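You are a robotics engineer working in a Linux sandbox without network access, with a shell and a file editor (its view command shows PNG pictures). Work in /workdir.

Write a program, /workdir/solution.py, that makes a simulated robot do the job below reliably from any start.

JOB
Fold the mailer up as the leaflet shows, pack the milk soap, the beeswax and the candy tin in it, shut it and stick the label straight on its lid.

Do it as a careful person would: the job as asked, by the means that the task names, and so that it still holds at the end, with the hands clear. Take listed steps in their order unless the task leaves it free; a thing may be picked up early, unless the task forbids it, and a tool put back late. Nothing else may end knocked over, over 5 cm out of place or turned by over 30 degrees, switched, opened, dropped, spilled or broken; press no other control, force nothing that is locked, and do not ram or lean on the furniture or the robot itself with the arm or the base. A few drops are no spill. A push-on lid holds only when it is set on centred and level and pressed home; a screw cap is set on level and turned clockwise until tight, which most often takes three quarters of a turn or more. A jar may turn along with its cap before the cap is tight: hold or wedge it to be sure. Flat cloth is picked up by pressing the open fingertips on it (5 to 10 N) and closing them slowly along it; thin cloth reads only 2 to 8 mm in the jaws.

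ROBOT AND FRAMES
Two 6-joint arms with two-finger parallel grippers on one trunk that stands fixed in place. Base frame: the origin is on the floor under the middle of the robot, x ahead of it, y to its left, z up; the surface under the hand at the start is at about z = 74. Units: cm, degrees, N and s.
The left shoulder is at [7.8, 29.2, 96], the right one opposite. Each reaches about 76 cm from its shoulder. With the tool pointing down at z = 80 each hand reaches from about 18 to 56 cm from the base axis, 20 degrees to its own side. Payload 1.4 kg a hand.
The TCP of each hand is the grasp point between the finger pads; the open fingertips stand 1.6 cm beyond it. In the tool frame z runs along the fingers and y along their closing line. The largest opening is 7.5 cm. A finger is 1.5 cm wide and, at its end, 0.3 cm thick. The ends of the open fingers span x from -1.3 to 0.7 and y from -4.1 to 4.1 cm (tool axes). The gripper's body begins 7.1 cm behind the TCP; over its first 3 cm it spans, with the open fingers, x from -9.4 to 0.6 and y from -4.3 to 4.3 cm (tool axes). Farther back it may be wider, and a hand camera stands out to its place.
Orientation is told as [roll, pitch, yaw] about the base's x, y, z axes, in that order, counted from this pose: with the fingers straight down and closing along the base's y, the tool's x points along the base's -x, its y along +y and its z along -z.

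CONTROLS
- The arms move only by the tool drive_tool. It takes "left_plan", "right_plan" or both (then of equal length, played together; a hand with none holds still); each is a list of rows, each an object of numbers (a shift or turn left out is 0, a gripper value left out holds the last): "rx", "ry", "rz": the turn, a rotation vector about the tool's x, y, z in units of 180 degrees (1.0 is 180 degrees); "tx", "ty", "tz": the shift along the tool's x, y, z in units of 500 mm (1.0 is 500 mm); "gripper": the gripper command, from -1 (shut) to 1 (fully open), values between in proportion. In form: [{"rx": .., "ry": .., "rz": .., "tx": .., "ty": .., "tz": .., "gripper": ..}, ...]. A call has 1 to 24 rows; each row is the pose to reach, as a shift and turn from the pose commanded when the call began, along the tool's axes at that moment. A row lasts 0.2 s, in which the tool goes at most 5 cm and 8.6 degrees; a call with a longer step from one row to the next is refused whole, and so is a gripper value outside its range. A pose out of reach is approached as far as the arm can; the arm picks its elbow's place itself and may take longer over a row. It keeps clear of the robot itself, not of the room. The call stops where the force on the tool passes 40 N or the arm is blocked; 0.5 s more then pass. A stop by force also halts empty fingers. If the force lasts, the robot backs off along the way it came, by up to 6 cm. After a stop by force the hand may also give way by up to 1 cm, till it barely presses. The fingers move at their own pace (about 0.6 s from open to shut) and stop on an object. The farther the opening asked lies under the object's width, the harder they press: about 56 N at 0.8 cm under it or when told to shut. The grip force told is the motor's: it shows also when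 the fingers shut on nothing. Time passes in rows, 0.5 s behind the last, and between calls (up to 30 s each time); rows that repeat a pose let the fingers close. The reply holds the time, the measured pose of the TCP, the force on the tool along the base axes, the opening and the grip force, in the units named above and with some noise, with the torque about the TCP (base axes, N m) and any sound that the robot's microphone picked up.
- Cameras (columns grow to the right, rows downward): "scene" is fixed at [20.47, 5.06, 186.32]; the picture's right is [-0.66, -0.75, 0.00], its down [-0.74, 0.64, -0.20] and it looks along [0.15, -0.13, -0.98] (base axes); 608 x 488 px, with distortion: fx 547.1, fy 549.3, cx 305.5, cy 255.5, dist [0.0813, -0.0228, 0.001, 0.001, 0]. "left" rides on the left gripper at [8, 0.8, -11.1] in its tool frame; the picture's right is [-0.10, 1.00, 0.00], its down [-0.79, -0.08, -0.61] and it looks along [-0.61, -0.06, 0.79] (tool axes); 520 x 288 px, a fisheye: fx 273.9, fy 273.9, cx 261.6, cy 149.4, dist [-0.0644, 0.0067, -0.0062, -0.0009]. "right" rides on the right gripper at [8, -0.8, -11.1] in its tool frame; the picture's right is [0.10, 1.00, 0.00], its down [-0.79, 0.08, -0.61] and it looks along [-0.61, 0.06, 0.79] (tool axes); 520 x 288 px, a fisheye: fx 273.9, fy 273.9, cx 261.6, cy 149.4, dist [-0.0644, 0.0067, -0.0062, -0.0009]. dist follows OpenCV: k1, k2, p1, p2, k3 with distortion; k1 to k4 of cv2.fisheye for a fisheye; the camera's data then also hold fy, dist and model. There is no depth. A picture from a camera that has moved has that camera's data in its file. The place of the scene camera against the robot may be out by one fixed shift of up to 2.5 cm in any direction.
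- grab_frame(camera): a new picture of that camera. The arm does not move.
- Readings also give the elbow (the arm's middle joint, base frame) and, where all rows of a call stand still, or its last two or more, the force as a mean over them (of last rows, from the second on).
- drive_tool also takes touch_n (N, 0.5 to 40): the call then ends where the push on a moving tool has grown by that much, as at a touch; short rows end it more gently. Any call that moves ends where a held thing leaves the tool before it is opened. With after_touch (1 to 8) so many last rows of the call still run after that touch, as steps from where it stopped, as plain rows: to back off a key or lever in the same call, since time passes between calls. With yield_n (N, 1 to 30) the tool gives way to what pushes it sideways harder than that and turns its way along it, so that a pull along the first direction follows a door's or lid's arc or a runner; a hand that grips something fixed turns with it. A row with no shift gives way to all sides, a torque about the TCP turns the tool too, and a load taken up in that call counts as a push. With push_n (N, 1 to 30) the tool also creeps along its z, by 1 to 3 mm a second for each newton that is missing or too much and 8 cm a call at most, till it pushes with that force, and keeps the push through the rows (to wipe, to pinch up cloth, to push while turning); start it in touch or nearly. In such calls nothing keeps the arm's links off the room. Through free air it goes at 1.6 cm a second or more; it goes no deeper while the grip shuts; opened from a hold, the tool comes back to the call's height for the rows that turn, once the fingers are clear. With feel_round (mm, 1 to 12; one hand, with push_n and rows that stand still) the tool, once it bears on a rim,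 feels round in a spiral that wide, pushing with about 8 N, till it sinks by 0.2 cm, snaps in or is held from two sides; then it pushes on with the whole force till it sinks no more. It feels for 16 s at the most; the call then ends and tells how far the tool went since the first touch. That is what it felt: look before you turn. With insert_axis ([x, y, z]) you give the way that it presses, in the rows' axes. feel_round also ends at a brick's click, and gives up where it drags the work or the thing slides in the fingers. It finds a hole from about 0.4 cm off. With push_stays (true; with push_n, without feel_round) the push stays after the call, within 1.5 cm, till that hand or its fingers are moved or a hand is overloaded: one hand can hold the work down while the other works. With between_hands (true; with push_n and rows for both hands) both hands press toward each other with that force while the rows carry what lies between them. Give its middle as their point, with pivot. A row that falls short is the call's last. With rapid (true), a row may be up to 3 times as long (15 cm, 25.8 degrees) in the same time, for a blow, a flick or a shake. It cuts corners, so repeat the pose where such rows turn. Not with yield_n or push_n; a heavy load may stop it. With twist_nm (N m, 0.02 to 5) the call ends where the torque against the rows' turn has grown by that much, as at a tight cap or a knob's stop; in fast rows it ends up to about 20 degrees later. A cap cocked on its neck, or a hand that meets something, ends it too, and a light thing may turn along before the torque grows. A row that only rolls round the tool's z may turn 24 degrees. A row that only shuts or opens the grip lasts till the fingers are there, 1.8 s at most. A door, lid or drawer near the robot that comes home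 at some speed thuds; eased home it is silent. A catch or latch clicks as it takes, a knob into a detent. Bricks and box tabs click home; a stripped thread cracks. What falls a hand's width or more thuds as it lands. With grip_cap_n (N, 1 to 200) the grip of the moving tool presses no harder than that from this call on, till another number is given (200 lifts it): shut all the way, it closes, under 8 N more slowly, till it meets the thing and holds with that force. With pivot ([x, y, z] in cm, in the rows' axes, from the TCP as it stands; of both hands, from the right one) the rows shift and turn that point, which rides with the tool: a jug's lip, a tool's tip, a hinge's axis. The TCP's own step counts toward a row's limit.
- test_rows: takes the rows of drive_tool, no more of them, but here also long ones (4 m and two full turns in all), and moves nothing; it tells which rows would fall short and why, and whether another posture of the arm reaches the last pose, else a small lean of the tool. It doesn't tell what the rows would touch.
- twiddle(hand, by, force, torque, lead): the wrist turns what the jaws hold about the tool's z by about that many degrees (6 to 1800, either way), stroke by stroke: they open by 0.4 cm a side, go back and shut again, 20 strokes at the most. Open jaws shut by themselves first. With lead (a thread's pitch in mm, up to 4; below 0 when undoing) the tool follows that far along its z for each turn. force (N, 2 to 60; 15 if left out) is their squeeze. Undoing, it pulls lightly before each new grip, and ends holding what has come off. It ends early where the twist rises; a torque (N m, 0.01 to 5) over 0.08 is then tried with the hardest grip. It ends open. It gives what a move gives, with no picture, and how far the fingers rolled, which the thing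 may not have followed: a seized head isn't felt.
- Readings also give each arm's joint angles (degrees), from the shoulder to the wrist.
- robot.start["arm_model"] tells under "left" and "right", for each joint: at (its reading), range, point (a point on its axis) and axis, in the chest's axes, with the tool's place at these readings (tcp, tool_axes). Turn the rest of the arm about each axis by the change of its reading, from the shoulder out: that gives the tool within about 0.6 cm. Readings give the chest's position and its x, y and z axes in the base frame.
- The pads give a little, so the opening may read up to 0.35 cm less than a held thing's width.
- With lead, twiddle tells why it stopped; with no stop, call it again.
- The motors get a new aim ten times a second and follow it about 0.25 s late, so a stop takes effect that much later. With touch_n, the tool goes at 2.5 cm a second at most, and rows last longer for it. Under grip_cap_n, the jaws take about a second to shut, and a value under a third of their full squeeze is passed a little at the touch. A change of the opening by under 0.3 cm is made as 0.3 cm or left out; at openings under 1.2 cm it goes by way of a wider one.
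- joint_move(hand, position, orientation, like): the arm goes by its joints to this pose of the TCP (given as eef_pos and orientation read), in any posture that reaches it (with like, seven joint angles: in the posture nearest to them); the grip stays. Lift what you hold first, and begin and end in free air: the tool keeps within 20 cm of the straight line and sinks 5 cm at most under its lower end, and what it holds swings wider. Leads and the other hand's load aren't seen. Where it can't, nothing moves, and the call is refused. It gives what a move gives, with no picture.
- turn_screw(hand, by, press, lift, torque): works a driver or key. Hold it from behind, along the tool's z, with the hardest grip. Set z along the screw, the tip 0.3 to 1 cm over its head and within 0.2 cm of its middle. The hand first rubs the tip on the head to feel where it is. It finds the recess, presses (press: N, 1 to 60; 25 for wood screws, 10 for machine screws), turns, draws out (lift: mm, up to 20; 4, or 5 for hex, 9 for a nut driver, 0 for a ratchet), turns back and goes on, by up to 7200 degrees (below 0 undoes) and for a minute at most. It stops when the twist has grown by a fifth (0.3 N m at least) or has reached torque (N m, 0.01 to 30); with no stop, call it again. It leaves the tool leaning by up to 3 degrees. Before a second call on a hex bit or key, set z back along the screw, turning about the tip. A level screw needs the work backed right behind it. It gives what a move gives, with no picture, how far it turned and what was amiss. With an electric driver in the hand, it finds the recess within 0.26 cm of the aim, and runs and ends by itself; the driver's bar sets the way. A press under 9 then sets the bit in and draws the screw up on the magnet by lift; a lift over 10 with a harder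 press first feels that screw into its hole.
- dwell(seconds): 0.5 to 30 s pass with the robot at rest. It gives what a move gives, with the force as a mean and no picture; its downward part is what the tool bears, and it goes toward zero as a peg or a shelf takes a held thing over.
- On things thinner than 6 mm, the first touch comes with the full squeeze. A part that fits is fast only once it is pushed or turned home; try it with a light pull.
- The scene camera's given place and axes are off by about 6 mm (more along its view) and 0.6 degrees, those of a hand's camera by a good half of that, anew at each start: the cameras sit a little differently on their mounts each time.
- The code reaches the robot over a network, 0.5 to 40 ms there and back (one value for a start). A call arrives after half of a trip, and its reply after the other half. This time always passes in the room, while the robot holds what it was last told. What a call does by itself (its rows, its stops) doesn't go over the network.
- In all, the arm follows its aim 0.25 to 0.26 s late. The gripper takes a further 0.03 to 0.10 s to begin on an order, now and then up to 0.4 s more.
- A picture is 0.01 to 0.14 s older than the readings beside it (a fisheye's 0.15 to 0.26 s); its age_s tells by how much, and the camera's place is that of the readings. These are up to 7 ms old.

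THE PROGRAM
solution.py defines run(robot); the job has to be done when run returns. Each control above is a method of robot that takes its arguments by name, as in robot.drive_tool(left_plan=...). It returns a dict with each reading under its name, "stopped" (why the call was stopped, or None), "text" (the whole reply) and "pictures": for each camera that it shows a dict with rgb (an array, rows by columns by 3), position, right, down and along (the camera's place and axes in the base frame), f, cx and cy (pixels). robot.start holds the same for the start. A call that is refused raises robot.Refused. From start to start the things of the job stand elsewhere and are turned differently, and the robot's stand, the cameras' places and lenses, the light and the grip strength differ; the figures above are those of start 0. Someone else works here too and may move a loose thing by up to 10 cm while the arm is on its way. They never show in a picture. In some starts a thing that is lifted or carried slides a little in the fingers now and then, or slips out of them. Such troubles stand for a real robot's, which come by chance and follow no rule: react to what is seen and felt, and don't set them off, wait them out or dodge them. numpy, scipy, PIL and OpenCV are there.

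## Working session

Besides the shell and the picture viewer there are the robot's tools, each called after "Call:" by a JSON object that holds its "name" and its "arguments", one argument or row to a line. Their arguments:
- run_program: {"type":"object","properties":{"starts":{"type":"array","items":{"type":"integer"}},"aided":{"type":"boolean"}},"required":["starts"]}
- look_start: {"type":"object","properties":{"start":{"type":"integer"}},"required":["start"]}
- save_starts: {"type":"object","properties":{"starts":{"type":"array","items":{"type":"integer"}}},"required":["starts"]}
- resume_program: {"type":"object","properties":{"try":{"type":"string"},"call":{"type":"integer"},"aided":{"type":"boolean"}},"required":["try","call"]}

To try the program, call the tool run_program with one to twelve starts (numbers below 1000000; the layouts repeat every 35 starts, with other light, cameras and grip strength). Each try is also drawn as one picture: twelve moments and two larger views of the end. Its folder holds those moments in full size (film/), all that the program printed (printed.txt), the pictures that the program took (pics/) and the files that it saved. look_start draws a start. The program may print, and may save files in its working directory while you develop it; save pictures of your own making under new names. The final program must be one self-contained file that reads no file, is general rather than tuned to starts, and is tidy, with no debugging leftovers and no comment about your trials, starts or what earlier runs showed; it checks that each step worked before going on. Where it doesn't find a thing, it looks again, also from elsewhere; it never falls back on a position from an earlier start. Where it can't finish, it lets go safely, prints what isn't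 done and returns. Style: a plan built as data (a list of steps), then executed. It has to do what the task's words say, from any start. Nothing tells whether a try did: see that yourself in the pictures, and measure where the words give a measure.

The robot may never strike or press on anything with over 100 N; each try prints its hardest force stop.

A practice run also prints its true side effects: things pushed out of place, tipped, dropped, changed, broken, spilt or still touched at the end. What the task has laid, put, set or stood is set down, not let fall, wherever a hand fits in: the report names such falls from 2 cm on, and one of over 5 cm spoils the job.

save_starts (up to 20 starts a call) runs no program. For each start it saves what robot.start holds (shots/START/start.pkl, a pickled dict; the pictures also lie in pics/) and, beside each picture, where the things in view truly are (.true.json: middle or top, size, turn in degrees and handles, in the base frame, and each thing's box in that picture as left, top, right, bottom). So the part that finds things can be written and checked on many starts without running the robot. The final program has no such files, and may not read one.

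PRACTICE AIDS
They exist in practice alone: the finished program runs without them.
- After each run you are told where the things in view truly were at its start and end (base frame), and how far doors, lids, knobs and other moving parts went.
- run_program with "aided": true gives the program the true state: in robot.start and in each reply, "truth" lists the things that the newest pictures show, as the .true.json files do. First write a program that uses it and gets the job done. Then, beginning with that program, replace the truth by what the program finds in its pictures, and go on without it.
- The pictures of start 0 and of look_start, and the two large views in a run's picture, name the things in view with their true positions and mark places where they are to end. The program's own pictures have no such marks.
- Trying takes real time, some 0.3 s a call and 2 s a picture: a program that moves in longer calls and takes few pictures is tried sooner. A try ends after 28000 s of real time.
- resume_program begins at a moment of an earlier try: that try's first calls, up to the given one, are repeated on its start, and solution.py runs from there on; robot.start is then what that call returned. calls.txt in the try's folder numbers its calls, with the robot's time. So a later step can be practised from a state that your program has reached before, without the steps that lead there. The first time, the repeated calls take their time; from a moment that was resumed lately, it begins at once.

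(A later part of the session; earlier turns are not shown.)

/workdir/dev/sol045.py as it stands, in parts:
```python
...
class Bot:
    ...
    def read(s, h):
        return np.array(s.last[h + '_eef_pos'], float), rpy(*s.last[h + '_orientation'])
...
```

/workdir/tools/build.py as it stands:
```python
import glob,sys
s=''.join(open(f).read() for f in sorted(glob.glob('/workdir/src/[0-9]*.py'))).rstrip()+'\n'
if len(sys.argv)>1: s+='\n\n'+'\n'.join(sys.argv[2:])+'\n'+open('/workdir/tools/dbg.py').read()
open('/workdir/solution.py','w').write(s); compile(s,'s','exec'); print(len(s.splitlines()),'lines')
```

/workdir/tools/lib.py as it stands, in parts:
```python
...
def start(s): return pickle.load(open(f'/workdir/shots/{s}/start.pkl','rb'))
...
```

```bash
cd /workdir; cat tools/lib.py tools/dry.py; ls runs | tail -20; ls runs/046_start7 runs/046_start7/pics | head -40; wc runs/046_start*/trace.txt
```

```text
import pickle,glob,json,sys,time,os
for _f in sorted(glob.glob('/workdir/src/[0-9]*.py')): exec(compile(open(_f).read(),_f,'exec'))
np.set_printoptions(precision=2,suppress=True,linewidth=200)
EDGE=dict(enumerate([20.5,15,26.5,30,18,15.5,20.5,19.5,25.5,15.5,17.5,20.5,29,21,19,15.5,34.5,16,19.5,30.5,25,30,25.5,20.5,28.5,14.5,35.5,19.5,18.5,31,30,29.5,29.5,14,25]))
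RIGHT=dict(enumerate([-70,-70,-57,-66,-65,-60,-62,-66,-61,-72,-60,-66,-54,-56,-65,-63,-55,-62,-57,-61,-57,-71,-62,-60,-75,-72,-65,-60,-63,-76,-76,-75,-58,-55,-60]))
def truth(s):
    T={}
    for c in ['scene','left','right']:
        for t in json.load(open(f'/workdir/shots/{s}/pics/000_{c}.true.json'))['things']: T[t['name']]=t
    return T
def start(s): return pickle.load(open(f'/workdir/shots/{s}/start.pkl','rb'))
def tsite(t,d=90): return np.array([*t['centre'][:2],wrap(t['yaw']+d)])
def troom(s):
    r=Room(); d=start(s)['pictures']['scene']; P=Picture(d,*camera_pose(d)); find_table(P,r); find_leaflet(P,r,tsite(truth(s)['mailer'])); r.label=tsite(truth(s)['label']); return r
def reading(L,h):
    axes=Rotation.from_euler('xyz',L[h+'_orientation'],degrees=True).as_matrix()@LEVEL; return np.array(L[h+'_eef_pos'])+1.6*axes[:,2],axes
def seat(arm,h,s):
    S=start(s); tip,axes=reading(S,h); p,R=camera_pose(S['pictures'][h]); arm.seat,arm.seat_axes=(p-tip)@axes,axes.T@R
ERR=np.array([1,1.3,1.3,2.8,1,2.8,.8,.4,.4,.3,.6,.4,.2,.4,.3,.2,.1])
def randerr(r,seed):
    g=np.random.default_rng(seed)
    for h in HANDS: r.arms[h].error=g.normal(size=17)*ERR*(1 if h=='right' else .6); r.arms[h].error[10]-=.5
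    return r
def scene(s):
    d=start(s)['pictures']['scene']; P=Picture(d,*camera_pose(d)); r=Room(); find_table(P,r); P.keep_to_table(r)
    site,pose,n=seat_scene_camera(P,find_blank(P)[0]); P=Picture(d,*pose); find_table(P,r); find_leaflet(P,r,site); P.keep_to_table(r); T=tsite(truth(s)['mailer'])
    def tog(t):
        p=(np.r_[t[:2],74]-frame(T)[1])@frame(T)[0]; return np.r_[at_site(site,p[None])[0,:2],t[2]+wrap(site[2]-T[2])]
    return P,r,site,tog
# offline run on a fake robot with painted pictures:  dry.py STARTS [-v]
exec(open('/workdir/tools/lib.py').read())
V='-v' in sys.argv
class Fake:
    class Refused(Exception): pass
    def __init__(s,n):
        s.start=start(n); s.L=dict(s.start); s.T=truth(n); s.room=randerr(troom(n),n); s.n=n; s.t=0; s.calls=s.pics=0; s.job=None
        s.items={k:tsite(s.T[k],0) for k in ITEMS}; s.label=tsite(s.T['label']); s.site=tsite(s.T['mailer']); s.w={h:7.5 for h in HANDS}; s.worst={}
        for h in HANDS: seat(s.room.arms[h],h,n)
        s.P={h:(np.array(s.start[h+'_eef_pos']),reading(s.start,h)[1]) for h in HANDS}
    def q(s,h): p,R=s.P[h]; return s.room.arms[h].nominal_joints(p+1.6*R[:,2],R)
    def reply(s,**k):
        for h,(p,R) in s.P.items():
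            s.L[h+'_eef_pos']=list(p); s.L[h+'_orientation']=list(Rotation.from_matrix(R@LEVEL).as_euler('xyz',degrees=True)); c=s.job.carried
            s.L[h+'_grip_width']=max(s.w[h],ITEMS[c].width if c in ITEMS and h=='left' else .22)
        return dict(s.L,text='',stopped=None,time=s.t,heard='click',**k)
    def note(s,k,v):
        if v<0:
            f=sys._getframe(); o=[]
            while f:
                if f.f_code.co_filename.endswith('80_job.py'): o.append(f.f_code.co_name)
                f=f.f_back
            k=(k,'T' if 'travel' in o else 'M'); s.worst[k]=min(s.worst.get(k,0),round(float(v),1))
    def drive_tool(s,**a):
        P0=dict(s.P); n=max(len(a.get(h+'_plan',[])) for h in HANDS); s.calls+=1; s.t+=n*.2+.5; assert 0<n<=24
        for i in range(n):
            H={}
            for h in HANDS:
                if h+'_plan' in a:
                    r=a[h+'_plan'][i]; p0,R0=P0[h]; p=p0+R0@[r['tx'],r['ty'],r['tz']]*50; R=R0@rot(np.array([r['rx'],r['ry'],r['rz']])*180)
                    assert norm(p-s.P[h][0])<5 and norm(turn_between(R,s.P[h][1]))<8.6,'long row'
                    s.P[h]=p,R; s.w[h]=3.75*(r['gripper']+1)
                q,re=s.q(h); A=s.room.arms[h]; H[h]=A.hull(A.nominal(q),s.w[h])
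                if h+'_plan' in a:
                    s.note(h[0]+'joint',joint_slack(q)-.01); s.note(h[0]+'reach',re-.01); s.note('trunk',s.room.trunk_clearance(H[h]))
                    if s.job.room.site is not None and sys._getframe(3).f_code.co_name=='travel':
                        hh=A.hull(A.posture(q),s.w[h]); s.note(h[0]+'loose',s.job.room.loose_clearance(hh)); s.note(h[0]+'room',s.job.room.clearance(hh)+.5)
            s.note('gap',hull_gap(H['left'],H['right'])+.3)
        return s.reply()
    def joint_move(s,hand,position,orientation,like):
        s.P[hand]=np.array(position),Rotation.from_euler('xyz',orientation,degrees=True).as_matrix()@LEVEL; s.t+=1; return s.reply()
    def dwell(s,seconds): s.t+=seconds; return s.reply()
    def grab_frame(s,camera):
        d=dict(s.start['pictures'][camera]); s.pics+=1; j=s.job; r=s.room; P=Picture.__new__(Picture); P.lens=d
        if camera=='scene': P.position,P.axes=camera_pose(d)
        else:
            A=r.arms[camera]; q=s.q(camera)[0]; P.position,P.axes=A.camera(q); p,R=A.camera(q,np.zeros(17)); d.update(position=p,right=R[:,0],down=R[:,1],along=R[:,2])
        im=np.zeros_like(d['rgb']); im[:]=(170,130,90)
        def paint(pts,c):
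            pts=np.concatenate([np.linspace(a,b,12) for a,b in zip(pts,np.roll(pts,-1,0))]); cv2.fillPoly(im,[np.round(P.project(pts)*16).astype(np.int32)],c,cv2.LINE_AA,4)
        def box(site,L,W,z): return at_site(site,np.c_[footprint(L,W),np.full(len(footprint(L,W)),z)])
        for x in np.arange(0,70,10):
            for y in np.arange(0,130,10):
                b=box([r.near+x+5,RIGHT[s.n]+y+5,0],10.3,10.4,0)
                if (((b-P.position)@P.axes)[:,2]>-2).all(): paint(b,(105,138,120))
        l=r.leaflet; paint(np.array([[l[0]+l[2]*y+z*.58,l[1]+y,74+z] for y,z in ((-21,0),(21,0),(21,26),(-21,26))]),(240,240,235))
        for z in np.arange(0,7.6,1.5): paint(box(s.label+np.r_[heading(s.label[2])[:2]*3.8,0],12,12.01,z),(50,52,60))
        if not s.peeled: paint(box(s.label,9,6,7.5),(240,240,245))
        site,ang=(s.site,{}) if j.room.site is None else (s.site,s.ang)
        for pts in np.split(mailer_shape(site,ang).points+UP*.1,RIM_SPLITS): cv2.fillPoly(im,[np.round(P.project(pts)*16).astype(np.int32)],(215,165,105),cv2.LINE_AA,4)
        for k,t in s.items.items():
            for z in (0,1,ITEMS[k].height): paint(box(t,*ITEMS[k][:2],z),{'m':(165,215,185),'b':(235,200,60),'c':(215,70,60)}[k[0]])
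        d['rgb']=im; return s.reply(pictures={camera:d})
    peeled=False; ang={}
_Job=Job
class Job(_Job):
    def __init__(s,robot):
        super().__init__(robot); robot.job=s; s.F=robot; pm=s.room.place_mailer
        def hook(site,angles):
            fn=sys._getframe(1).f_code.co_name
            if fn=='bring': robot.site=site; V and print('    at',site)
            if fn=='play': robot.ang={**robot.ang,**{k:v for k,v in angles.items() if s.room.angles.get(k)!=v}}
            pm(site,angles)
        s.room.place_mailer=hook
    def take(s,name,site,lean): super().take(name,site,lean); del s.F.items[name]; V and print('    take',name,site,lean)
    def play(s,script,site):
        super().play(script,site)
        if sys._getframe(1).f_code.co_name=='relocate':
            name=sys._getframe(1).f_locals['name']; s.F.items[name]=site if s.carried else site-np.r_[10*heading(site[2])[:2],0]; V and print('    moved' if s.carried else '    raked',name,s.F.items[name]); s.F.moved+=name[0] if s.carried else name[0].upper()
def wrapstep(st):
    def act(job,*a):
        F=job.F; t,c=F.t,time.process_time(); F.worst={}
        try: st.action(job,*a)
        finally:
            if V or any(v<-.5 for v in F.worst.values()): print(' %-42s %4.0fs cpu %4.1f'%(st.name,F.t-t,time.process_time()-c),' '.join('%s/%s %.1f'%(*k,v) for k,v in F.worst.items()))
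        if st.action is _Job.bring: F.sites.append(str(F.site.round().astype(int)))
    return st._replace(action=act)
PLAN=[wrapstep(p) for p in PLAN]
for n in eval(sys.argv[1]):
    F=Fake(n); F.sites=[]; F.moved=''; c=time.process_time(); run(F); print('== %d sim %.0fs cpu %.0fs calls %d pics %d'%(n,F.t,time.process_time()-c,F.calls,F.pics),*F.sites,F.moved,flush=True)
038_start28
039_start28
040_start28
041_start28
042_start28
043_start28
044_start28
045_start28
046_start0
046_start1
046_start10
046_start11
046_start2
046_start3
046_start4
046_start5
046_start6
046_start7
046_start8
046_start9
runs/046_start7:
calls.txt
film
film.png
log.pkl
pics
printed.txt
solution.py
trace.txt

runs/046_start7/pics:
000_left.json
000_left.png
000_right.json
000_right.png
000_scene.json
000_scene.png
006_scene.json
006_scene.png
011_left.json
011_left.png
016_left.json
016_left.png
021_left.json
021_left.png
025_left.json
025_left.png
029_left.json
029_left.png
032_left.json
032_left.png
037_left.json
037_left.png
040_scene.json
040_scene.png
043_right.json
043_right.png
047_right.json
047_right.png
052_right.json
   164   2628  12206 runs/046_start0/trace.txt
   243   4948  22481 runs/046_start1/trace.txt
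  1883  40259 187696 runs/046_start10/trace.txt
   356   9763  41455 runs/046_start11/trace.txt
   382  10314  44007 runs/046_start2/trace.txt
   249   4525  20362 runs/046_start3/trace.txt
   563  14655  63061 runs/046_start4/trace.txt
   146   2849  12889 runs/046_start5/trace.txt
   138   2631  11984 runs/046_start6/trace.txt
   300   7708  33252 runs/046_start7/trace.txt
   496  12977  55039 runs/046_start8/trace.txt
   446  11839  50599 runs/046_start9/trace.txt
  5366 125096 555031 total
```

```bash
cd /workdir; sed -i 's/sys.argv\[2:\]/sys.argv[1:]/' tools/build.py; grep -n "STEP\|TROUBLE\|HEARD\|SITE\|CAL" runs/046_start7/trace.txt | cut -c1-170 | head -60; awk '/STEP 9 /{f=1} f' runs/046_start7/trace.txt | head -95 | cut -c1-190
```

```text
1:   0 #0 STEP 0 find the blank, the items and the label
14:  36 #17 STEP 1 calibrate the arms
21:  61 #32  CAL 4 4 [-0.2  0.2  0.7  0.6 -1.2  0.3 -0.  -0.4  0.   0.3 -0.9 -0.2 -0.6  0.5  0.2  0.   0.1]
28:  90 #48  CAL 4 4 [-0.7  0.4 -0.4 -0.  -2.1 -3.4 -1.  -0.9 -0.   0.1 -0.8  0.3  0.1  0.1 -0.4  0.1 -0. ]
29:  90 #48 STEP 2 turn the blank across the table
30:  90 #48  SITE [38.  2. 90.] 1.0
56: 144 #73 STEP 3 calibrate the arms again
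64: 169 #90  CAL 8 8 [-0.   0.6  0.5  0.6 -1.2  0.6  0.1 -0.4 -0.   0.3 -1.2 -0.1 -0.6  0.4  0.2 -0.1  0.1]
72: 192 #107  CAL 9 9 [-0.9  1.1 -0.1 -0.7 -2.3 -3.3 -0.9 -0.8  0.  -0.1 -1.2  0.5  0.1 -0.2 -0.3 -0.1 -0. ]
73: 192 #107 STEP 4 lift the front wall
92: 235 #127 STEP 5 lift the back wall
105: 267 #141 STEP 6 fold the back wall up
114: 291 #150 STEP 7 fold the front wall up
131: 340 #168 STEP 8 place the mailer for its right side
132: 340 #168  SITE [44.  4.  0.] 1.0
138: 359 #175 STEP 9 fold the right ears in
150: 388 #187 TROUBLE the right front ear stands at only 9 degrees | M[44.3  4.7  1. ] t0 back 66 front 90 Lbe -12 Lfe -12 Rbe 83 Rfe 94
159: 400 #195 STEP 9 fold the right ears in
176: 440 #213 STEP 10 stand the back wall upright
183: 453 #219 STEP 11 lift the right wall
202: 495 #237 STEP 12 roll the right wall over the ears
218: 522 #252 STEP 13 click the right wall home
231: 548 #265 TROUBLE the right wall did not click | M[44.3  5.3  2. ] t0 back 86 front 90 Lbe -12 Lfe -12 Rbe 90 Rfe 90 Ri 109 Ro 90 Rt 70
237: 552 #270 STEP 12 roll the right wall over the ears
238: 552 #270 STEP 13 click the right wall home
248: 571 #280 TROUBLE the right wall did not click | M[44.3  5.3  2. ] t0 back 86 front 90 Lbe -12 Lfe -12 Rbe 90 Rfe 90 Ri 109 Ro 90 Rt 70
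254: 574 #285 STEP 12 roll the right wall over the ears
255: 574 #285 STEP 13 click the right wall home
265: 594 #295 TROUBLE the right wall did not click | M[44.3  5.3  2. ] t0 back 86 front 90 Lbe -12 Lfe -12 Rbe 90 Rfe 90 Ri 109 Ro 90 Rt 70
271: 597 #300 STEP 12 roll the right wall over the ears
272: 597 #300 STEP 13 click the right wall home
282: 617 #310 TROUBLE the right wall did not click | M[44.3  5.3  2. ] t0 back 86 front 90 Lbe -12 Lfe -12 Rbe 90 Rfe 90 Ri 108 Ro 90 Rt 70
288: 620 #315 STEP 12 roll the right wall over the ears
289: 620 #315 STEP 13 click the right wall home
299: 640 #325 TROUBLE the right wall did not click | M[44.3  5.3  3. ] t0 back 86 front 90 Lbe -12 Lfe -12 Rbe 90 Rfe 90 Ri 108 Ro 90 Rt 70
 359 #175 STEP 9 fold the right ears in
 361 #176    l [-5.7  4.   3.8] err[-0.4  0.3 -0.2] F[ 1  1 18] w0.22 | M[44.3  4.7  1. ] t0 back 79 front 90 Lbe -12 Lfe -12 Rbe -12 Rfe -12 
 364 #177    travel r [ 55.  -16.1  78. ] | M[44.3  4.7  1. ] t0 back 79 front 90 Lbe -12 Lfe -12 Rbe -12 Rfe -12
 366 #178    r [  9.7 -10.4   3.3] err[0.1 0.2 0.1] F[-5 -1  1] w0.0 | M[44.3  4.7  1. ] t0 back 79 front 90 Lbe -12 Lfe -12 Rbe -12 Rfe -12 
 372 #180    r [ 3.4 -5.4  3.3] err[1.2 0.5 1.5] F[-1 -1  1] w0.0 | M[44.3  4.7  1. ] t0 back 66 front 90 Lbe -12 Lfe -12 Rbe 148 Rfe -12 
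 374 #181    r [ -0.3 -12.5   3.3] err[ 0.  -0.  -0.1] F[ 2  2 -1] w0.0 | M[44.3  4.7  1. ] t0 back 66 front 90 Lbe -12 Lfe -12 Rbe 83 Rfe -12 
 376 #182    travel r [ 33.  -16.1  78. ] | M[44.3  4.7  1. ] t0 back 66 front 90 Lbe -12 Lfe -12 Rbe 83 Rfe -12
 378 #183    r [ -9.7 -10.4   3.3] err[-0.1 -0.1  0.3] F[-3 -3  2] w0.0 | M[44.3  4.7  1. ] t0 back 66 front 90 Lbe -12 Lfe -12 Rbe 83 Rfe -5 
 383 #184    r [-3.4 -5.4  3.3] err[-0.6  0.  -0.1] F[ 3 -1 -2] w0.0 | M[44.3  4.7  1. ] t0 back 66 front 90 Lbe -12 Lfe -12 Rbe 83 Rfe 168 
 385 #185    r [  0.3 -12.5   3.3] err[ 0.1 -0.2 -0.1] F[-3  0  1] w0.0 | M[44.3  4.7  1. ] t0 back 66 front 90 Lbe -12 Lfe -12 Rbe 83 Rfe 94 
 388 #186    travel r [ 21.6 -45.6  99. ] | M[44.3  4.7  1. ] t0 back 66 front 90 Lbe -12 Lfe -12 Rbe 83 Rfe 94
 388 #187  LOOK [45.5  4.3 -4.5] back 69 front 64 Rbe 85 Rfe 9 | d [ 1.2 -0.4 -5.5] M[44.3  4.7  1. ] t0 back 66 front 90 Lbe -12 Lfe -12 Rbe 83 Rfe 94
 388 #187 TROUBLE the right front ear stands at only 9 degrees | M[44.3  4.7  1. ] t0 back 66 front 90 Lbe -12 Lfe -12 Rbe 83 Rfe 94
 391 #189    l [-7.5  3.   3.8] err[-0.1  0.   0.1] F[0 0 0] w1.44 | M[44.3  4.7  1. ] t0 back 66 front 87 Lbe -12 Lfe -12 Rbe 83 Rfe 94 
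 392 #190    l [-7.7  5.8 10.1] err[-0.   0.1 -0. ] F[ 0 -1 -2] w1.44 | M[44.3  4.7  1. ] t0 back 66 front 87 Lbe -12 Lfe -12 Rbe 83 Rfe 94 
 397 #191    travel l [21.6 45.6 99. ] | M[44.3  4.7  1. ] t0 back 66 front 87 Lbe -12 Lfe -12 Rbe 83 Rfe 94
 400 #194    travel l [ 7.9 51.9 99. ] | M[44.3  4.7  1. ] t0 back 66 front 87 Lbe -12 Lfe -12 Rbe 83 Rfe 94
 400 #195  LOOK [43.8  3.9  0.4] back 65 front 76 Rbe 84 Rfe 7 | d [-0.5 -0.8 -0.6] M[44.3  4.7  1. ] t0 back 66 front 87 Lbe -12 Lfe -12 Rbe 83 Rfe 94
 400 #195  SEEN milk soap scene [27.  37.9 62. ] d [-0.4 -0.9 -3. ]
 400 #195  SEEN beeswax scene [45.  55.2 36.5] d [-0.4 -1.   2.5]
 400 #195  SEEN candy tin scene [48.6 35.5  0. ] d [ -0.3  -0.9 -15. ]
 400 #195 STEP 9 fold the right ears in
 402 #196    travel l [21.6 45.6 99. ] | M[44.3  4.7  1. ] t0 back 66 front 87 Lbe -12 Lfe -12 Rbe 83 Rfe 94
 403 #197    travel r [ 21.6 -45.6  99. ] | M[44.3  4.7  1. ] t0 back 66 front 87 Lbe -12 Lfe -12 Rbe 83 Rfe 94
 408 #198    travel l [38.1  7.9 84. ] | M[44.3  4.7  1. ] t0 back 66 front 87 Lbe -12 Lfe -12 Rbe 83 Rfe 94
 409 #200    l [-5.7  4.   3.8] err[-0.  -0.2 -0.1] F[0 1 1] w3.84 | M[44.3  4.7  1. ] t0 back 66 front 87 Lbe -12 Lfe -12 Rbe 83 Rfe 94 
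 411 #201    l [-5.7  4.   3.8] err[-0.1 -0.3 -0.2] F[0 0 2] w0.22 | M[44.3  4.7  1. ] t0 back 67 front 90 Lbe -12 Lfe -12 Rbe 83 Rfe 94 
 412 #202    l [-5.7  4.   3.8] err[-0.2  0.  -0.4] F[ 1 -1 19] w0.22 | M[44.3  4.7  1. ] t0 back 67 front 90 Lbe -12 Lfe -12 Rbe 83 Rfe 94 
 416 #203    travel r [ 54.9 -16.   78. ] | M[44.3  4.7  1. ] t0 back 67 front 90 Lbe -12 Lfe -12 Rbe 83 Rfe 94
 417 #204    r [  9.7 -10.4   3.3] err[-0.2  0.1  0.1] F[-4 -1  1] w0.0 | M[44.3  4.7  1. ] t0 back 67 front 90 Lbe -12 Lfe -12 Rbe 83 Rfe 94 
 424 #206    r [ 3.4 -5.4  3.3] err[1.3 0.6 1.6] F[-1 -1  2] w0.0 | M[44.3  4.8  1. ] t0 back 67 front 90 Lbe -12 Lfe -12 Rbe 148 Rfe 94 
 426 #207    r [ -0.3 -12.5   3.3] err[ 0.2 -0.1  0. ] F[ 3  1 -2] w0.0 | M[44.3  4.8  1. ] t0 back 67 front 90 Lbe -12 Lfe -12 Rbe 87 Rfe 86 
 428 #208    travel r [ 32.9 -16.2  78. ] | M[44.3  4.8  1. ] t0 back 67 front 90 Lbe -12 Lfe -12 Rbe 87 Rfe 86
 429 #209    r [ -9.7 -10.4   3.3] err[-0.2  0.   0.1] F[-2  1  2] w0.0 | M[44.3  4.8  1. ] t0 back 67 front 90 Lbe -12 Lfe -12 Rbe 87 Rfe 86 
 435 #210    r [-3.4 -5.4  3.3] err[-0.6  0.1 -0. ] F[ 3  0 -1] w0.0 | M[44.2  4.7  1. ] t0 back 67 front 90 Lbe -12 Lfe -12 Rbe 86 Rfe 170 
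 436 #211    r [  0.3 -12.5   3.3] err[-0.2 -0.2 -0. ] F[-3  0  2] w0.0 | M[44.2  4.7  1. ] t0 back 67 front 90 Lbe -12 Lfe -12 Rbe 86 Rfe 99 
 440 #212    travel r [ 21.6 -45.6  99. ] | M[44.2  4.7  1. ] t0 back 67 front 90 Lbe -12 Lfe -12 Rbe 86 Rfe 99
 440 #213  LOOK [43.7  3.9  0.4] back 66 front 76 Rbe 86 Rfe 85 | d [-0.5 -0.8 -0.6] M[44.2  4.7  1. ] t0 back 67 front 90 Lbe -12 Lfe -12 Rbe 86 Rfe 99
 440 #213 STEP 10 stand the back wall upright
 444 #214    travel r [ 57.8 -11.   81. ] | M[44.2  4.7  1. ] t0 back 67 front 90 Lbe -12 Lfe -12 Rbe 86 Rfe 99
 445 #215    r [14.  -7.5  6.5] err[ 0.9 -1.8  0.3] F[-3 -5  2] w0.0 | M[44.5  5.2  3. ] t0 back 70 front 90 Lbe -12 Lfe -12 Rbe 86 Rfe 99 
 448 #216    r [ 6.4 -7.5  5.5] err[ 0.1 -0.7  0.2] F[ 2 -4  0] w0.0 | M[44.4  5.2  3. ] t1 back 92 front 91 Lbe -12 Lfe -12 Rbe 86 Rfe 99 Rw 12 
 449 #217    r [  9. -17.   7.] err[-0.1 -0.2 -0.4] F[-1  0 -2] w0.0 | M[44.4  5.2  3. ] t0 back 86 front 90 Lbe -12 Lfe -12 Rbe 86 Rfe 99 
 453 #218    travel r [ 21.6 -45.6  99. ] | M[44.4  5.2  3. ] t0 back 86 front 90 Lbe -12 Lfe -12 Rbe 86 Rfe 99
 453 #219  LOOK [44.   4.4  2.8] back 87 front 75 | d [-0.4 -0.8 -0.2] M[44.4  5.2  3. ] t0 back 86 front 90 Lbe -12 Lfe -12 Rbe 86 Rfe 99
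 453 #219 STEP 11 lift the right wall
 456 #220    travel r [ 44.3 -19.6  78. ] | M[44.4  5.2  3. ] t0 back 86 front 90 Lbe -12 Lfe -12 Rbe 86 Rfe 99
 457 #221    r [ -0.8 -24.    1.2] err[-0.1  0.1  0.1] F[0 0 0] w3.84 | M[44.4  5.2  3. ] t0 back 86 front 90 Lbe -12 Lfe -12 Rbe 86 Rfe 99 
 460 #222    r [ -0.8 -22.6   1.3] err[-0.   0.1 -0.1] F[ 1 -5 -1] w3.9 | M[44.4  5.2  3. ] t0 back 86 front 90 Lbe -12 Lfe -12 Rbe 86 Rfe 99 Ro 3 
 463 #223    r [ -0.8 -22.6   1.3] err[-0.4  1.6  0.6] F[2 0 0] w3.84 | M[44.4  5.2  3. ] t0 back 86 front 90 Lbe -12 Lfe -12 Rbe 86 Rfe 99 Ri 5 Ro 9 Rt 6 
 465 #224    r [ -0.8 -24.8   3. ] err[-0.  -0.1  0.1] F[0 0 0] w3.84 | M[44.4  5.2  3. ] t0 back 86 front 90 Lbe -12 Lfe -12 Rbe 86 Rfe 99 
 466 #225    r [ -0.8 -24.    1.2] err[-0.1 -0.1 -0.1] F[-3 -2  1] w3.84 | M[44.4  5.2  3. ] t0 back 86 front 90 Lbe -12 Lfe -12 Rbe 86 Rfe 99 
 470 #226    r [ -0.8 -22.6   1.3] err[-0.1  0.1 -0.2] F[ 0 -5 -2] w3.87 | M[44.4  5.2  3. ] t0 back 86 front 90 Lbe -12 Lfe -12 Rbe 86 Rfe 99 Ro 3 
 472 #227    r [ -0.8 -22.6   1.3] err[-0.3  1.5  0.6] F[ 2 -1 -1] w3.84 | M[44.4  5.2  3. ] t0 back 86 front 90 Lbe -12 Lfe -12 Rbe 86 Rfe 99 Ri 5 Ro 9 Rt 6 
 475 #228    r [ -0.8 -24.8   3. ] err[-0.1  0.  -0. ] F[-4 -2  0] w3.84 | M[44.4  5.2  3. ] t0 back 86 front 90 Lbe -12 Lfe -12 Rbe 86 Rfe 99 
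 476 #229    r [ -0.8 -24.    1.2] err[ 0.1 -0.  -0. ] F[0 0 1] w3.84 | M[44.4  5.2  3. ] t0 back 86 front 90 Lbe -12 Lfe -12 Rbe 86 Rfe 99 
 479 #230    r [ -0.8 -22.6   1.3] err[ 0.1  0.2 -0.2] F[ 0 -5 -2] w3.87 | M[44.4  5.2  3. ] t0 back 86 front 90 Lbe -12 Lfe -12 Rbe 86 Rfe 99 Ro 3 
 482 #231    r [ -0.8 -22.6   1.3] err[0.6 0.6 0.7] F[ 4 -1 -1] w3.87 | M[44.4  5.2  3. ] t0 back 86 front 90 Lbe -12 Lfe -12 Rbe 86 Rfe 99 Ri 4 Ro 6 Rt 4 
 483 #232    r [ -1.5 -21.3   1.2] err[ 0.4 -0.5 -0.1] F[-2  1  0] w3.84 | M[44.4  5.2  2. ] t0 back 86 front 90 Lbe -12 Lfe -12 Rbe 86 Rfe 99 Ri 4 Ro 4 Rt 4 
 488 #233    r [-1.  -7.9 10.6] err[0.1 0.1 0.1] F[-2 -4  1] w4.48 | M[44.4  5.2  2. ] t0 back 86 front 90 Lbe -12 Lfe -12 Rbe 92 Rfe 99 Ri 10 Ro 90 Rt 12 
 490 #234    r [ -1.  -18.2   5.8] err[ 0.  -0.2 -0.1] F[-1  1  1] w4.45 | M[44.4  5.2  2. ] t0 back 85 front 90 Lbe -12 Lfe -12 Rbe 87 Rfe 99 Ro 44 
 492 #235    r [ -1.  -26.3   7. ] err[-0.1 -0.3 -0. ] F[-2  2  1] w2.98 | M[44.4  5.2  2. ] t0 back 85 front 90 Lbe -12 Lfe -12 Rbe 87 Rfe 99 Ro 44 
 495 #236    travel r [ 21.6 -45.6  99. ] | M[44.4  5.2  2. ] t0 back 85 front 90 Lbe -12 Lfe -12 Rbe 87 Rfe 99 Ro 44
 495 #237  LOOK [43.9  4.4  2.2] back 86 front 76 Ro 45 | d [-0.5 -0.8  0.2] M[44.4  5.2  2. ] t0 back 85 front 90 Lbe -12 Lfe -12 Rbe 87 Rfe 99 Ro 44
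 495 #237 STEP 12 roll the right wall over the ears
 498 #238    travel r [ 43.8 -20.   81. ] | M[44.4  5.2  2. ] t0 back 85 front 90 Lbe -12 Lfe -12 Rbe 87 Rfe 99 Ro 44
 499 #239    r [ -1.  -21.3   5. ] err[-0.1  0.1  0.2] F[1 0 1] w2.98 | M[44.4  5.2  2. ] t0 back 85 front 90 Lbe -12 Lfe -12 Rbe 87 Rfe 99 Ro 44 
 504 #240    r [-1.  -9.8 10.6] err[-0.1  0.3  0.2] F[ 0 -1 -1] w2.98 | M[44.4  5.2  2. ] t0 back 85 front 90 Lbe -12 Lfe -12 Rbe 90 Rfe 99 Ro 90 Rt 3 
 505 #241    r [-1.  -7.3 10.8] err[-0.2  0.4  0.3] F[ 0 -2  3] w7.42 | M[44.4  5.2  2. ] t0 back 85 front 90 Lbe -12 Lfe -12 Rbe 93 Rfe 99 Ri 13 Ro 91 Rt 21 
 506 #242    r [-1.  -5.9  9.9] err[-0.2  0.4 -0.1] F[ 0 -1  2] w7.42 | M[44.4  5.2  2. ] t0 back 85 front 90 Lbe -12 Lfe -12 Rbe 93 Rfe 99 Ri 14 Ro 91 Rt 43 
 508 #243    r [-1.  -4.8  8.2] err[-0.2  0.1 -0.4] F[ 0 -1  1] w7.42 | M[44.4  5.2  2. ] t0 back 85 front 90 Lbe -12 Lfe -12 Rbe 92 Rfe 99 Ri 12 Ro 90 Rt 70 
 509 #244    r [-1.  -4.4  6.6] err[-0.2 -0.3 -0.7] F[ 0 -1  0] w7.42 | M[44.4  5.2  2. ] t0 back 85 front 90 Lbe -12 Lfe -12 Rbe 90 Rfe 99 Ri 12 Ro 90 Rt 94 
 510 #245    r [-1.  -4.8  4.7] err[-0.1 -0.4 -0.3] F[-2  0  3] w6.21 | M[44.4  5.2  2. ] t0 back 85 front 90 Lbe -12 Lfe -12 Rbe 90 Rfe 99 Ri 31 Ro 90 Rt 96 
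 512 #246    r [-1.  -5.6  3.3] err[ 0.  -0.2 -0.1] F[-1  0  2] w4.83 | M[44.4  5.2  2. ] t0 back 86 front 90 Lbe -12 Lfe -12 Rbe 90 Rfe 95 Ri 44 Ro 90 Rt 98 
 514 #247    r [-1.  -6.9  2.4] err[0.1 0.2 0.3] F[-1  0  1] w3.26 | M[44.4  5.2  2. ] t0 back 86 front 90 Lbe -12 Lfe -12 Rbe 90 Rfe 94 Ri 56 Ro 90 Rt 98 
 515 #248    r [-1. -9.  2.] err[-0.   0.1  0.5] F[-2 -1  2] w0.83 | M[44.4  5.2  2. ] t0 back 86 front 90 Lbe -12 Lfe -12 Rbe 90 Rfe 90 Ri 111 Ro 90 Rt 69 
 517 #249    r [-1. -9.  2.] err[-0.1 -0.   0.1] F[-1 -2  0] w3.04 | M[44.4  5.2  2. ] t0 back 86 front 90 Lbe -12 Lfe -12 Rbe 90 Rfe 90 Ri 110 Ro 90 Rt 69 
 518 #250    r [-4. -9. 10.] err[-0.3 -0.1 -0.2] F[ 0 -1 -1] w3.04 | M[44.4  5.2  2. ] t0 back 86 front 90 Lbe -12 Lfe -12 Rbe 90 Rfe 90 Ri 110 Ro 90 Rt 69 
 522 #251    travel r [ 21.6 -45.6  99. ] | M[44.4  5.2  2. ] t0 back 86 front 90 Lbe -12 Lfe -12 Rbe 90 Rfe 90 Ri 109 Ro 90 Rt 69
 522 #252  LOOK [43.9  4.3  2.2] back 87 front 84 Ro 89 Rt 90 | d [-0.5 -0.9  0.2] M[44.4  5.2  2. ] t0 back 86 front 90 Lbe -12 Lfe -12 Rbe 90 Rfe 90 Ri 109 Ro 90 Rt 69
 522 #252 STEP 13 click the right wall home
 523 #253    l [-5.7  4.   3.8] err[-0.   0.  -0.1] F[ 2 -1 -1] w0.22 | M[44.3  5.3  2. ] t0 back 86 front 90 Lbe -12 Lfe -12 Rbe 90 Rfe 90 Ri 109 Ro 90 Rt 69 
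 525 #254    l [-5.7  4.   3.8] err[-0.   0.  -0.2] F[ 1  0 -2] w3.01 | M[44.3  5.3  2. ] t0 back 86 front 90 Lbe -12 Lfe -12 Rbe 90 Rfe 90 Ri 109 Ro 90 Rt 69 
 526 #255    l [-5.7  4.  10. ] err[ 0.1  0.  -0.2] F[ 0 -1 -2] w3.01 | M[44.3  5.3  2. ] t0 back 86 front 90 Lbe -12 Lfe -12 Rbe 90 Rfe 90 Ri 109 Ro 90 Rt 69 
 531 #256    travel l [21.6 45.6 99. ] | M[44.3  5.3  2. ] t0 back 86 front 90 Lbe -12 Lfe -12 Rbe 90 Rfe 90 Ri 109 Ro 90 Rt 69
 531 #257  LOOK [43.8  4.5  2.5] back 87 front 76 Ro 90 Rt 90 | d [-0.5 -0.8  0.5] M[44.3  5.3  2. ] t0 back 86 front 90 Lbe -12 Lfe -12 Rbe 90 Rfe 90 Ri 109 Ro 90 Rt 69
 536 #258    travel r [43.7 -4.5 83.9] | M[44.3  5.3  2. ] t0 back 86 front 90 Lbe -12 Lfe -12 Rbe 90 Rfe 90 Ri 109 Ro 90 Rt 69
 537 #260    r [-0.5 -9.   7.9] err[0.  0.1 0.1] F[0 0 2] w0.0 | M[44.3  5.3  2. ] t0 back 86 front 90 Lbe -12 Lfe -12 Rbe 90 Rfe 90 Ri 109 Ro 90 Rt 69 
 539 #261    r [-0.5 -9.   6.9] err[-0.1  0.1 -0. ] F[ 1  1 16] w0.0 | M[44.3  5.3  2. ] t0 back 86 front 90 Lbe -12 Lfe -12 Rbe 90 Rfe 90 Ri 109 Ro 90 Rt 70 
 541 #262    r [-0.5 -9.   6.9] err[-0.4  0.1 -0.3] F[ 0  0 25] w0.0 | M[44.3  5.3  2. ] t0 back 86 front 90 Lbe -12 Lfe -12 Rbe 90 Rfe 90 Ri 109 Ro 90 Rt 70 
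 543 #263    r [-0.5 -9.   9.9] err[-0.  -0.3 -0.4] F[ 1  1 -1] w0.0 | M[44.3  5.3  2. ] t0 back 86 front 90 Lbe -12 Lfe -12 Rbe 90 Rfe 90 Ri 109 Ro 90 Rt 70 
 548 #264    travel r [ 21.6 -45.6  99. ] | M[44.3  5.3  2. ] t0 back 86 front 90 Lbe -12 Lfe -12 Rbe 90 Rfe 90 Ri 109 Ro 90 Rt 70
 548 #265  LOOK [43.9  4.4  2.5] back 87 Ro 90 | d [-0.4 -0.9  0.5] M[44.3  5.3  2. ] t0 back 86 front 90 Lbe -12 Lfe -12 Rbe 90 Rfe 90 Ri 109 Ro 90 Rt 70
 548 #265 TROUBLE the right wall did not click | M[44.3  5.3  2. ] t0 back 86 front 90 Lbe -12 Lfe -12 Rbe 90 Rfe 90 Ri 109 Ro 90 Rt 70
 552 #269    travel l [ 7.9 51.9 99. ] | M[44.3  5.3  2. ] t0 back 86 front 90 Lbe -12 Lfe -12 Rbe 90 Rfe 90 Ri 109 Ro 90 Rt 70
```

```bash
cd /workdir; cat > tools/tv.py <<'E'
# compact trace viewer: tv.py RUNDIR from_regex nlines [occurrence]
import sys,re
L=open('/workdir/runs/%s/trace.txt'%sys.argv[1]).read().splitlines()
occ=int(sys.argv[4]) if len(sys.argv)>4 else 0
i=[k for k,l in enumerate(L) if re.search(sys.argv[2],l)][occ]
last={}; lastM=''
for l in L[i:i+int(sys.argv[3])]:
    m=re.search(r'M\[([^\]]*)\] t(\S+)(.*)$',l)
    if m:
        rest=m.group(3); extra=''
        k=re.search(r'(milk soap|beeswax|candy tin|label) inM.*',rest)
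        if k: extra=k.group(0); rest=rest[:k.start()]
        a=dict(re.findall(r'(\w+) (-?\d+)',rest)); ch=['%s %s'%(k,a.get(k,'0')) for k in sorted({*a,*last}) if abs(int(a.get(k,0))-int(last.get(k,0)))>=1]
        M=' '.join(m.group(1).split())+' t'+m.group(2); last=a
        l=l[:m.start()]+(M if M!=lastM else '')+' '+' '.join(ch)+' '+extra; lastM=M
    l=re.sub(r'\[ +','[',l); l=re.sub(r' +\]',']',l); l=re.sub(r'\.(?=[ \]])','',l); l=re.sub(r' +',' ',l).replace('-0 ','0 ').replace('0.','.') if False else re.sub(r' +',' ',l)
    if 'travel' in l and l.rstrip().endswith('|'): continue
    print(l.strip())
E
python3 tools/tv.py 046_start8 "STEP 12" 34; echo; python3 tools/tv.py 046_start2 "STEP 12" 20; echo;  python3 tools/tv.py 046_start4 "STEP 12" 20; echo; python3 tools/tv.py 046_start11 "STEP 12" 20
```

```text
673 #333 STEP 12 roll the right wall over the ears
676 #334 travel r [44.4 -13.7 81] | 41.7 10.6 8 t0 Lbe -11 Lfe -9 Rbe 89 Rfe 97 Ro 44 back 85 front 91
677 #335 r [-1 -21.3 5] err[-0.1 0.3 0] F[0 -1 1] w2.99 |
682 #336 r [-1 -9.8 10.6] err[-0.2 0.3 0.3] F[-2 -1 0] w2.99 | Rbe 90 Ro 90 Rt 3
683 #337 r [-1 -7.3 10.8] err[-0.2 0.3 0.5] F[0 -2 4] w7.36 | Rbe 92 Ri 14 Rt 19 back 84
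684 #338 r [-1 -5.9 9.9] err[-0.2 0.4 0.2] F[-1 -2 1] w7.36 | Rt 40
686 #339 r [-1 -4.8 8.2] err[-0.1 0.2 -0] F[-1 0 1] w7.36 | Ri 13 Rt 66
687 #340 r [-1 -4.4 6.6] err[-0.2 -0.4 -0.5] F[-1 -1 1] w7.36 | Rbe 89 Ri 12 Ro 87 Rt 93
688 #341 r [-1 -4.8 4.7] err[-0.2 -0.7 -0.4] F[-2 0 4] w6.21 | Rbe 91 Ri 34 Ro 89 Rt 94 back 85
690 #342 r [-1 -5.6 3.3] err[-0 -0.5 -0] F[-1 -1 3] w4.81 | Rbe 90 Rfe 91 Ri 46 Rt 96 back 86
691 #343 r [-1 -6.9 2.4] err[0.1 0.2 0.4] F[-2 -1 2] w3.22 | Rfe 90 Ri 54 Rt 97
692 #344 r [-1 -9 2] err[-0 0.5 0.6] F[-3 -6 4] w2.12 | Rbe 89 Ri 70 Rt 93
694 #345 r [-1 -8.9 2.7] err[0 0 0] F[1 0 0] w1.45 | Rbe 90 Ri 110 Ro 90 Rt 69 back 85
694 #345 TROUBLE right hand out of reach, approached as far as the arm can: row 1 (row 1: the arm can't take that pose from this posture; short by 0.0 cm and 5.0 degrees) |
696 #347 l [-5.8 4.3 3.3] err[-2.9 2.3 -2.9] F[1 -1 2] w1.43 | 39.9 10.4 13 t0 front 89
697 #348 l [-5.6 7 9.7] err[-3.3 2 -2.9] F[-1 0 -1] w1.43 | 39.3 10.3 14 t0 Ri 109 back 83
704 #351 r [-1 -8.9 2.7] err[-0 0.1 -0] F[-1 -1 0] w2.67 |
706 #352 r [-3.5 -9.2 9.1] err[-0.2 -0.1 -1.2] F[4 2 -1] w2.67 |
712 #356 LOOK [39.6 10.1 14.9] back 83 front 85 Ro 92 Rt 4 | d [0.3 -0.2 0.9]
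712 #356 SEEN milk soap scene [57 59.4 33] d [-0.5 -0.5 4]
712 #356 SEEN beeswax scene [45.5 59.2 32.5] d [0 -0.5 -4.5]
712 #356 SEEN candy tin scene [33.1 57.3 -4] d [0.1 -0.2 -83]
712 #356 STEP 10 stand the back wall upright
712 #356 STEP 11 lift the right wall
712 #356 STEP 12 roll the right wall over the ears
721 #361 l [-5.6 4 3.8] err[-0.1 -0.2 -0] F[0 0 2] w4.03 |
723 #362 l [-5.6 4 3.8] err[-0.1 -0.2 -0] F[1 1 3] w0.23 |
725 #363 l [-5.6 4 3.8] err[-0.2 0.2 -0.3] F[-2 1 19] w0.23 | front 90

545 #256 STEP 12 roll the right wall over the ears
548 #257 travel r [45.5 -13.7 81] | 39.4 11.6 15 t0 Lbe -11 Lfe -12 Rbe 87 Rfe 99 Ro 44 back 85 front 90
549 #258 r [-1 -21.3 5] err[-0.1 0.1 0.1] F[0 -1 2] w2.98 |
554 #259 r [-1 -9.8 10.6] err[-0.5 0.2 0] F[1 -1 -2] w2.98 | 39.4 11.5 15 t0 Rbe 89 Ro 89 Rt 3
556 #260 r [-1 -7.3 10.8] err[-0.3 0.6 0.4] F[0 -1 2] w7.38 | Rbe 93 Ri 14 Ro 91 Rt 20 back 84
557 #261 r [-1 -5.9 9.9] err[-0.3 0.5 0.1] F[0 -2 3] w7.38 | Rt 39
558 #262 r [-1 -4.8 8.2] err[-0.3 0.2 -0.3] F[0 -1 1] w7.38 | Rbe 91 Ri 13 Ro 90 Rt 68
560 #263 r [-1 -4.4 6.6] err[-0.3 -0.1 -0.5] F[-1 0 2] w7.38 | Rbe 90 Ri 11 Rt 89
561 #264 r [-1 -4.8 4.7] err[-0.2 -0.3 -0.6] F[-2 -2 3] w6.17 | Rfe 94 Ri 32 Ro 88 Rt 95 back 85
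562 #265 r [-1 -5.6 3.3] err[-0 -0.1 -0.1] F[-2 -1 3] w4.83 | Rfe 90 Ri 42 Ro 89 Rt 96 back 86
564 #266 r [-1 -6.9 2.4] err[0 0.4 0.3] F[-2 -1 0] w3.25 | Ri 54 Rt 97
565 #267 r [-1 -9 2] err[-0.1 0 0.4] F[-2 -2 3] w0.85 | Ri 111 Ro 90 Rt 69
567 #268 r [-1 -9 2] err[0.1 0.4 0.5] F[0 -1 2] w2.95 | Rbe 89 Ri 90 Ro 89 Rt 73 back 85
568 #269 r [-4 -9 10] err[0.3 -0.1 -0.2] F[2 1 0] w2.95 | Rbe 87 Rfe 89 Ri 57 Ro 51 Rt 54
572 #270 travel r [21.6 -45.6 99] | 39.4 11.5 14 t0
572 #271 LOOK [40.2 10.1 14.8] back 86 front 80 Ro 53 Rt 20 | d [0.8 -1.4 0.8]
572 #271 TROUBLE the right outer stands at only 53 degrees |
574 #273 l [-5.6 3.7 3.8] err[-0 0 -0.1] F[0 -1 0] w1.43 | front 86
576 #274 l [-5.5 6.6 10.1] err[-0.1 -0.1 0.1] F[-1 -1 -2] w1.43 |

859 #428 STEP 12 roll the right wall over the ears
862 #429 travel r [49.6 -16.6 81] | 44.9 7.1 10 t0 Lbe -10 Lfe -11 Rbe 83 Rfe 94 Ro 43 back 80 front 90
863 #430 r [-1 -21.3 5] err[0 0.3 -0.2] F[-1 -1 1] w2.98 |
868 #431 r [-1 -9.8 10.6] err[-0.3 0.3 -0.2] F[2 -2 -1] w2.98 | Rbe 89 Ro 90 Rt 3
869 #432 r [-1 -7.3 10.8] err[-0.3 0.2 0.4] F[1 -2 3] w7.42 | Rbe 91 Ri 13 Rt 19
871 #433 r [-1 -5.9 9.9] err[-0.3 0.3 0.1] F[-1 0 1] w7.42 | Ri 14 Rt 40
872 #434 r [-1 -4.8 8.2] err[-0.3 0.1 -0.3] F[2 -1 2] w7.42 | Ri 34 Rt 51
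873 #435 r [-1 -4.4 6.6] err[-0.2 -0.2 -0.6] F[-1 -1 2] w7.42 | Rbe 93 Ri 43 Rt 66
875 #436 r [-1 -4.8 4.7] err[-0.1 -0.5 -0.4] F[-1 0 4] w6.23 | Rbe 90 Ri 54 Ro 88 Rt 76 back 81
876 #437 r [-1 -5.6 3.3] err[0 -0.3 -0.1] F[-2 0 3] w4.85 | Rbe 89 Ri 70 Rt 74
877 #438 r [-1 -6.9 2.4] err[0.1 0.3 0.3] F[-2 0 2] w3.22 | Rfe 93 Ri 81 Ro 89 Rt 73
879 #439 r [-1 -9 2] err[0 0.1 0.4] F[-2 0 2] w0.85 | Rbe 90 Rfe 90 Ri 110 Ro 90 Rt 70 back 82
880 #440 r [-1 -9 2] err[0.1 0.3 0.4] F[-1 0 1] w3.0 | Rbe 89 Ri 98 Ro 89 Rt 66
882 #441 r [-4 -9 10] err[0 -0 -0] F[0 1 -1] w2.99 | Rbe 83 Ri 57 Ro 51 Rt 40 back 81
886 #443 LOOK [46.4 7.6 9.9] back 82 front 80 Ro 47 Rt 57 | d [1.5 0.5 -0.1]
886 #443 TROUBLE the right outer stands at only 47 degrees |
888 #445 l [-5.3 4 3.8] err[-0.6 0 -0.4] F[0 0 0] w1.43 | front 86
890 #446 l [-5.3 6.8 10.1] err[-0.1 0.1 -0.3] F[0 0 -1] w1.43 |

486 #229 STEP 12 roll the right wall over the ears
489 #230 travel r [43.8 -10.9 81] | 39.3 13.1 12 t0 Lbe -13 Lfe -8 Rbe 85 Rfe 95 Ro 44 back 84 front 90
490 #231 r [-1 -21.3 5] err[0 0.1 0.1] F[0 -1 2] w3.0 |
495 #232 r [-1 -9.8 10.6] err[-0.3 0.2 0.2] F[-1 -1 0] w3.0 | Rbe 89 Ro 88 Rt 3 back 83
496 #233 r [-1 -7.3 10.8] err[-0.2 0.3 0.2] F[0 -1 3] w7.44 | Rbe 91 Ri 13 Ro 90 Rt 19
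498 #234 r [-1 -5.9 9.9] err[-0.3 0.3 0.1] F[-1 -3 3] w7.44 | Ri 14 Rt 38
499 #235 r [-1 -4.8 8.2] err[-0.2 0.2 -0.1] F[1 0 1] w7.44 | Rbe 90 Ri 13 Rt 66
500 #236 r [-1 -4.4 6.6] err[-0.2 -0.1 -0.4] F[0 0 2] w7.44 | Ri 14 Rt 87 back 84
502 #237 r [-1 -4.8 4.7] err[-0.2 -0.5 -0.5] F[-2 -1 2] w6.25 | Ri 39 Rt 90
503 #238 r [-1 -5.6 3.3] err[-0 -0.3 -0.1] F[-1 0 3] w4.81 | Ri 51 Rt 92
505 #239 r [-1 -6.9 2.4] err[0.1 0.3 0.4] F[-2 0 1] w3.22 | Rbe 89 Rfe 93 Ri 59 Rt 93
506 #240 r [-1 -9 2] err[0 0.1 0.7] F[-4 -3 4] w0.85 | 39.4 13 12 t0 Rbe 90 Rfe 90 Ri 111 Rt 69
508 #241 r [-1 -9 2] err[0.1 0.4 0.4] F[-1 -1 2] w2.96 | Rbe 89 Rfe 89 Ri 90 Ro 89 Rt 74
509 #242 r [-4 -9 10] err[-0 -0 -0.3] F[2 1 0] w2.96 | Rbe 85 Ri 57 Ro 51 Rt 52
513 #244 LOOK [39.7 13.1 12.1] back 85 front 89 Ro 53 Rt 21 | d [0.3 0.1 0.1]
513 #244 TROUBLE the right outer stands at only 53 degrees |
516 #246 l [-5.6 4 3.8] err[-0.2 0 -0.2] F[-1 0 0] w1.41 | front 85
517 #247 l [-5.6 6.8 10.1] err[0.1 0.1 -0.2] F[0 -1 -1] w1.41 | 39.4 13.1 12 t0
```

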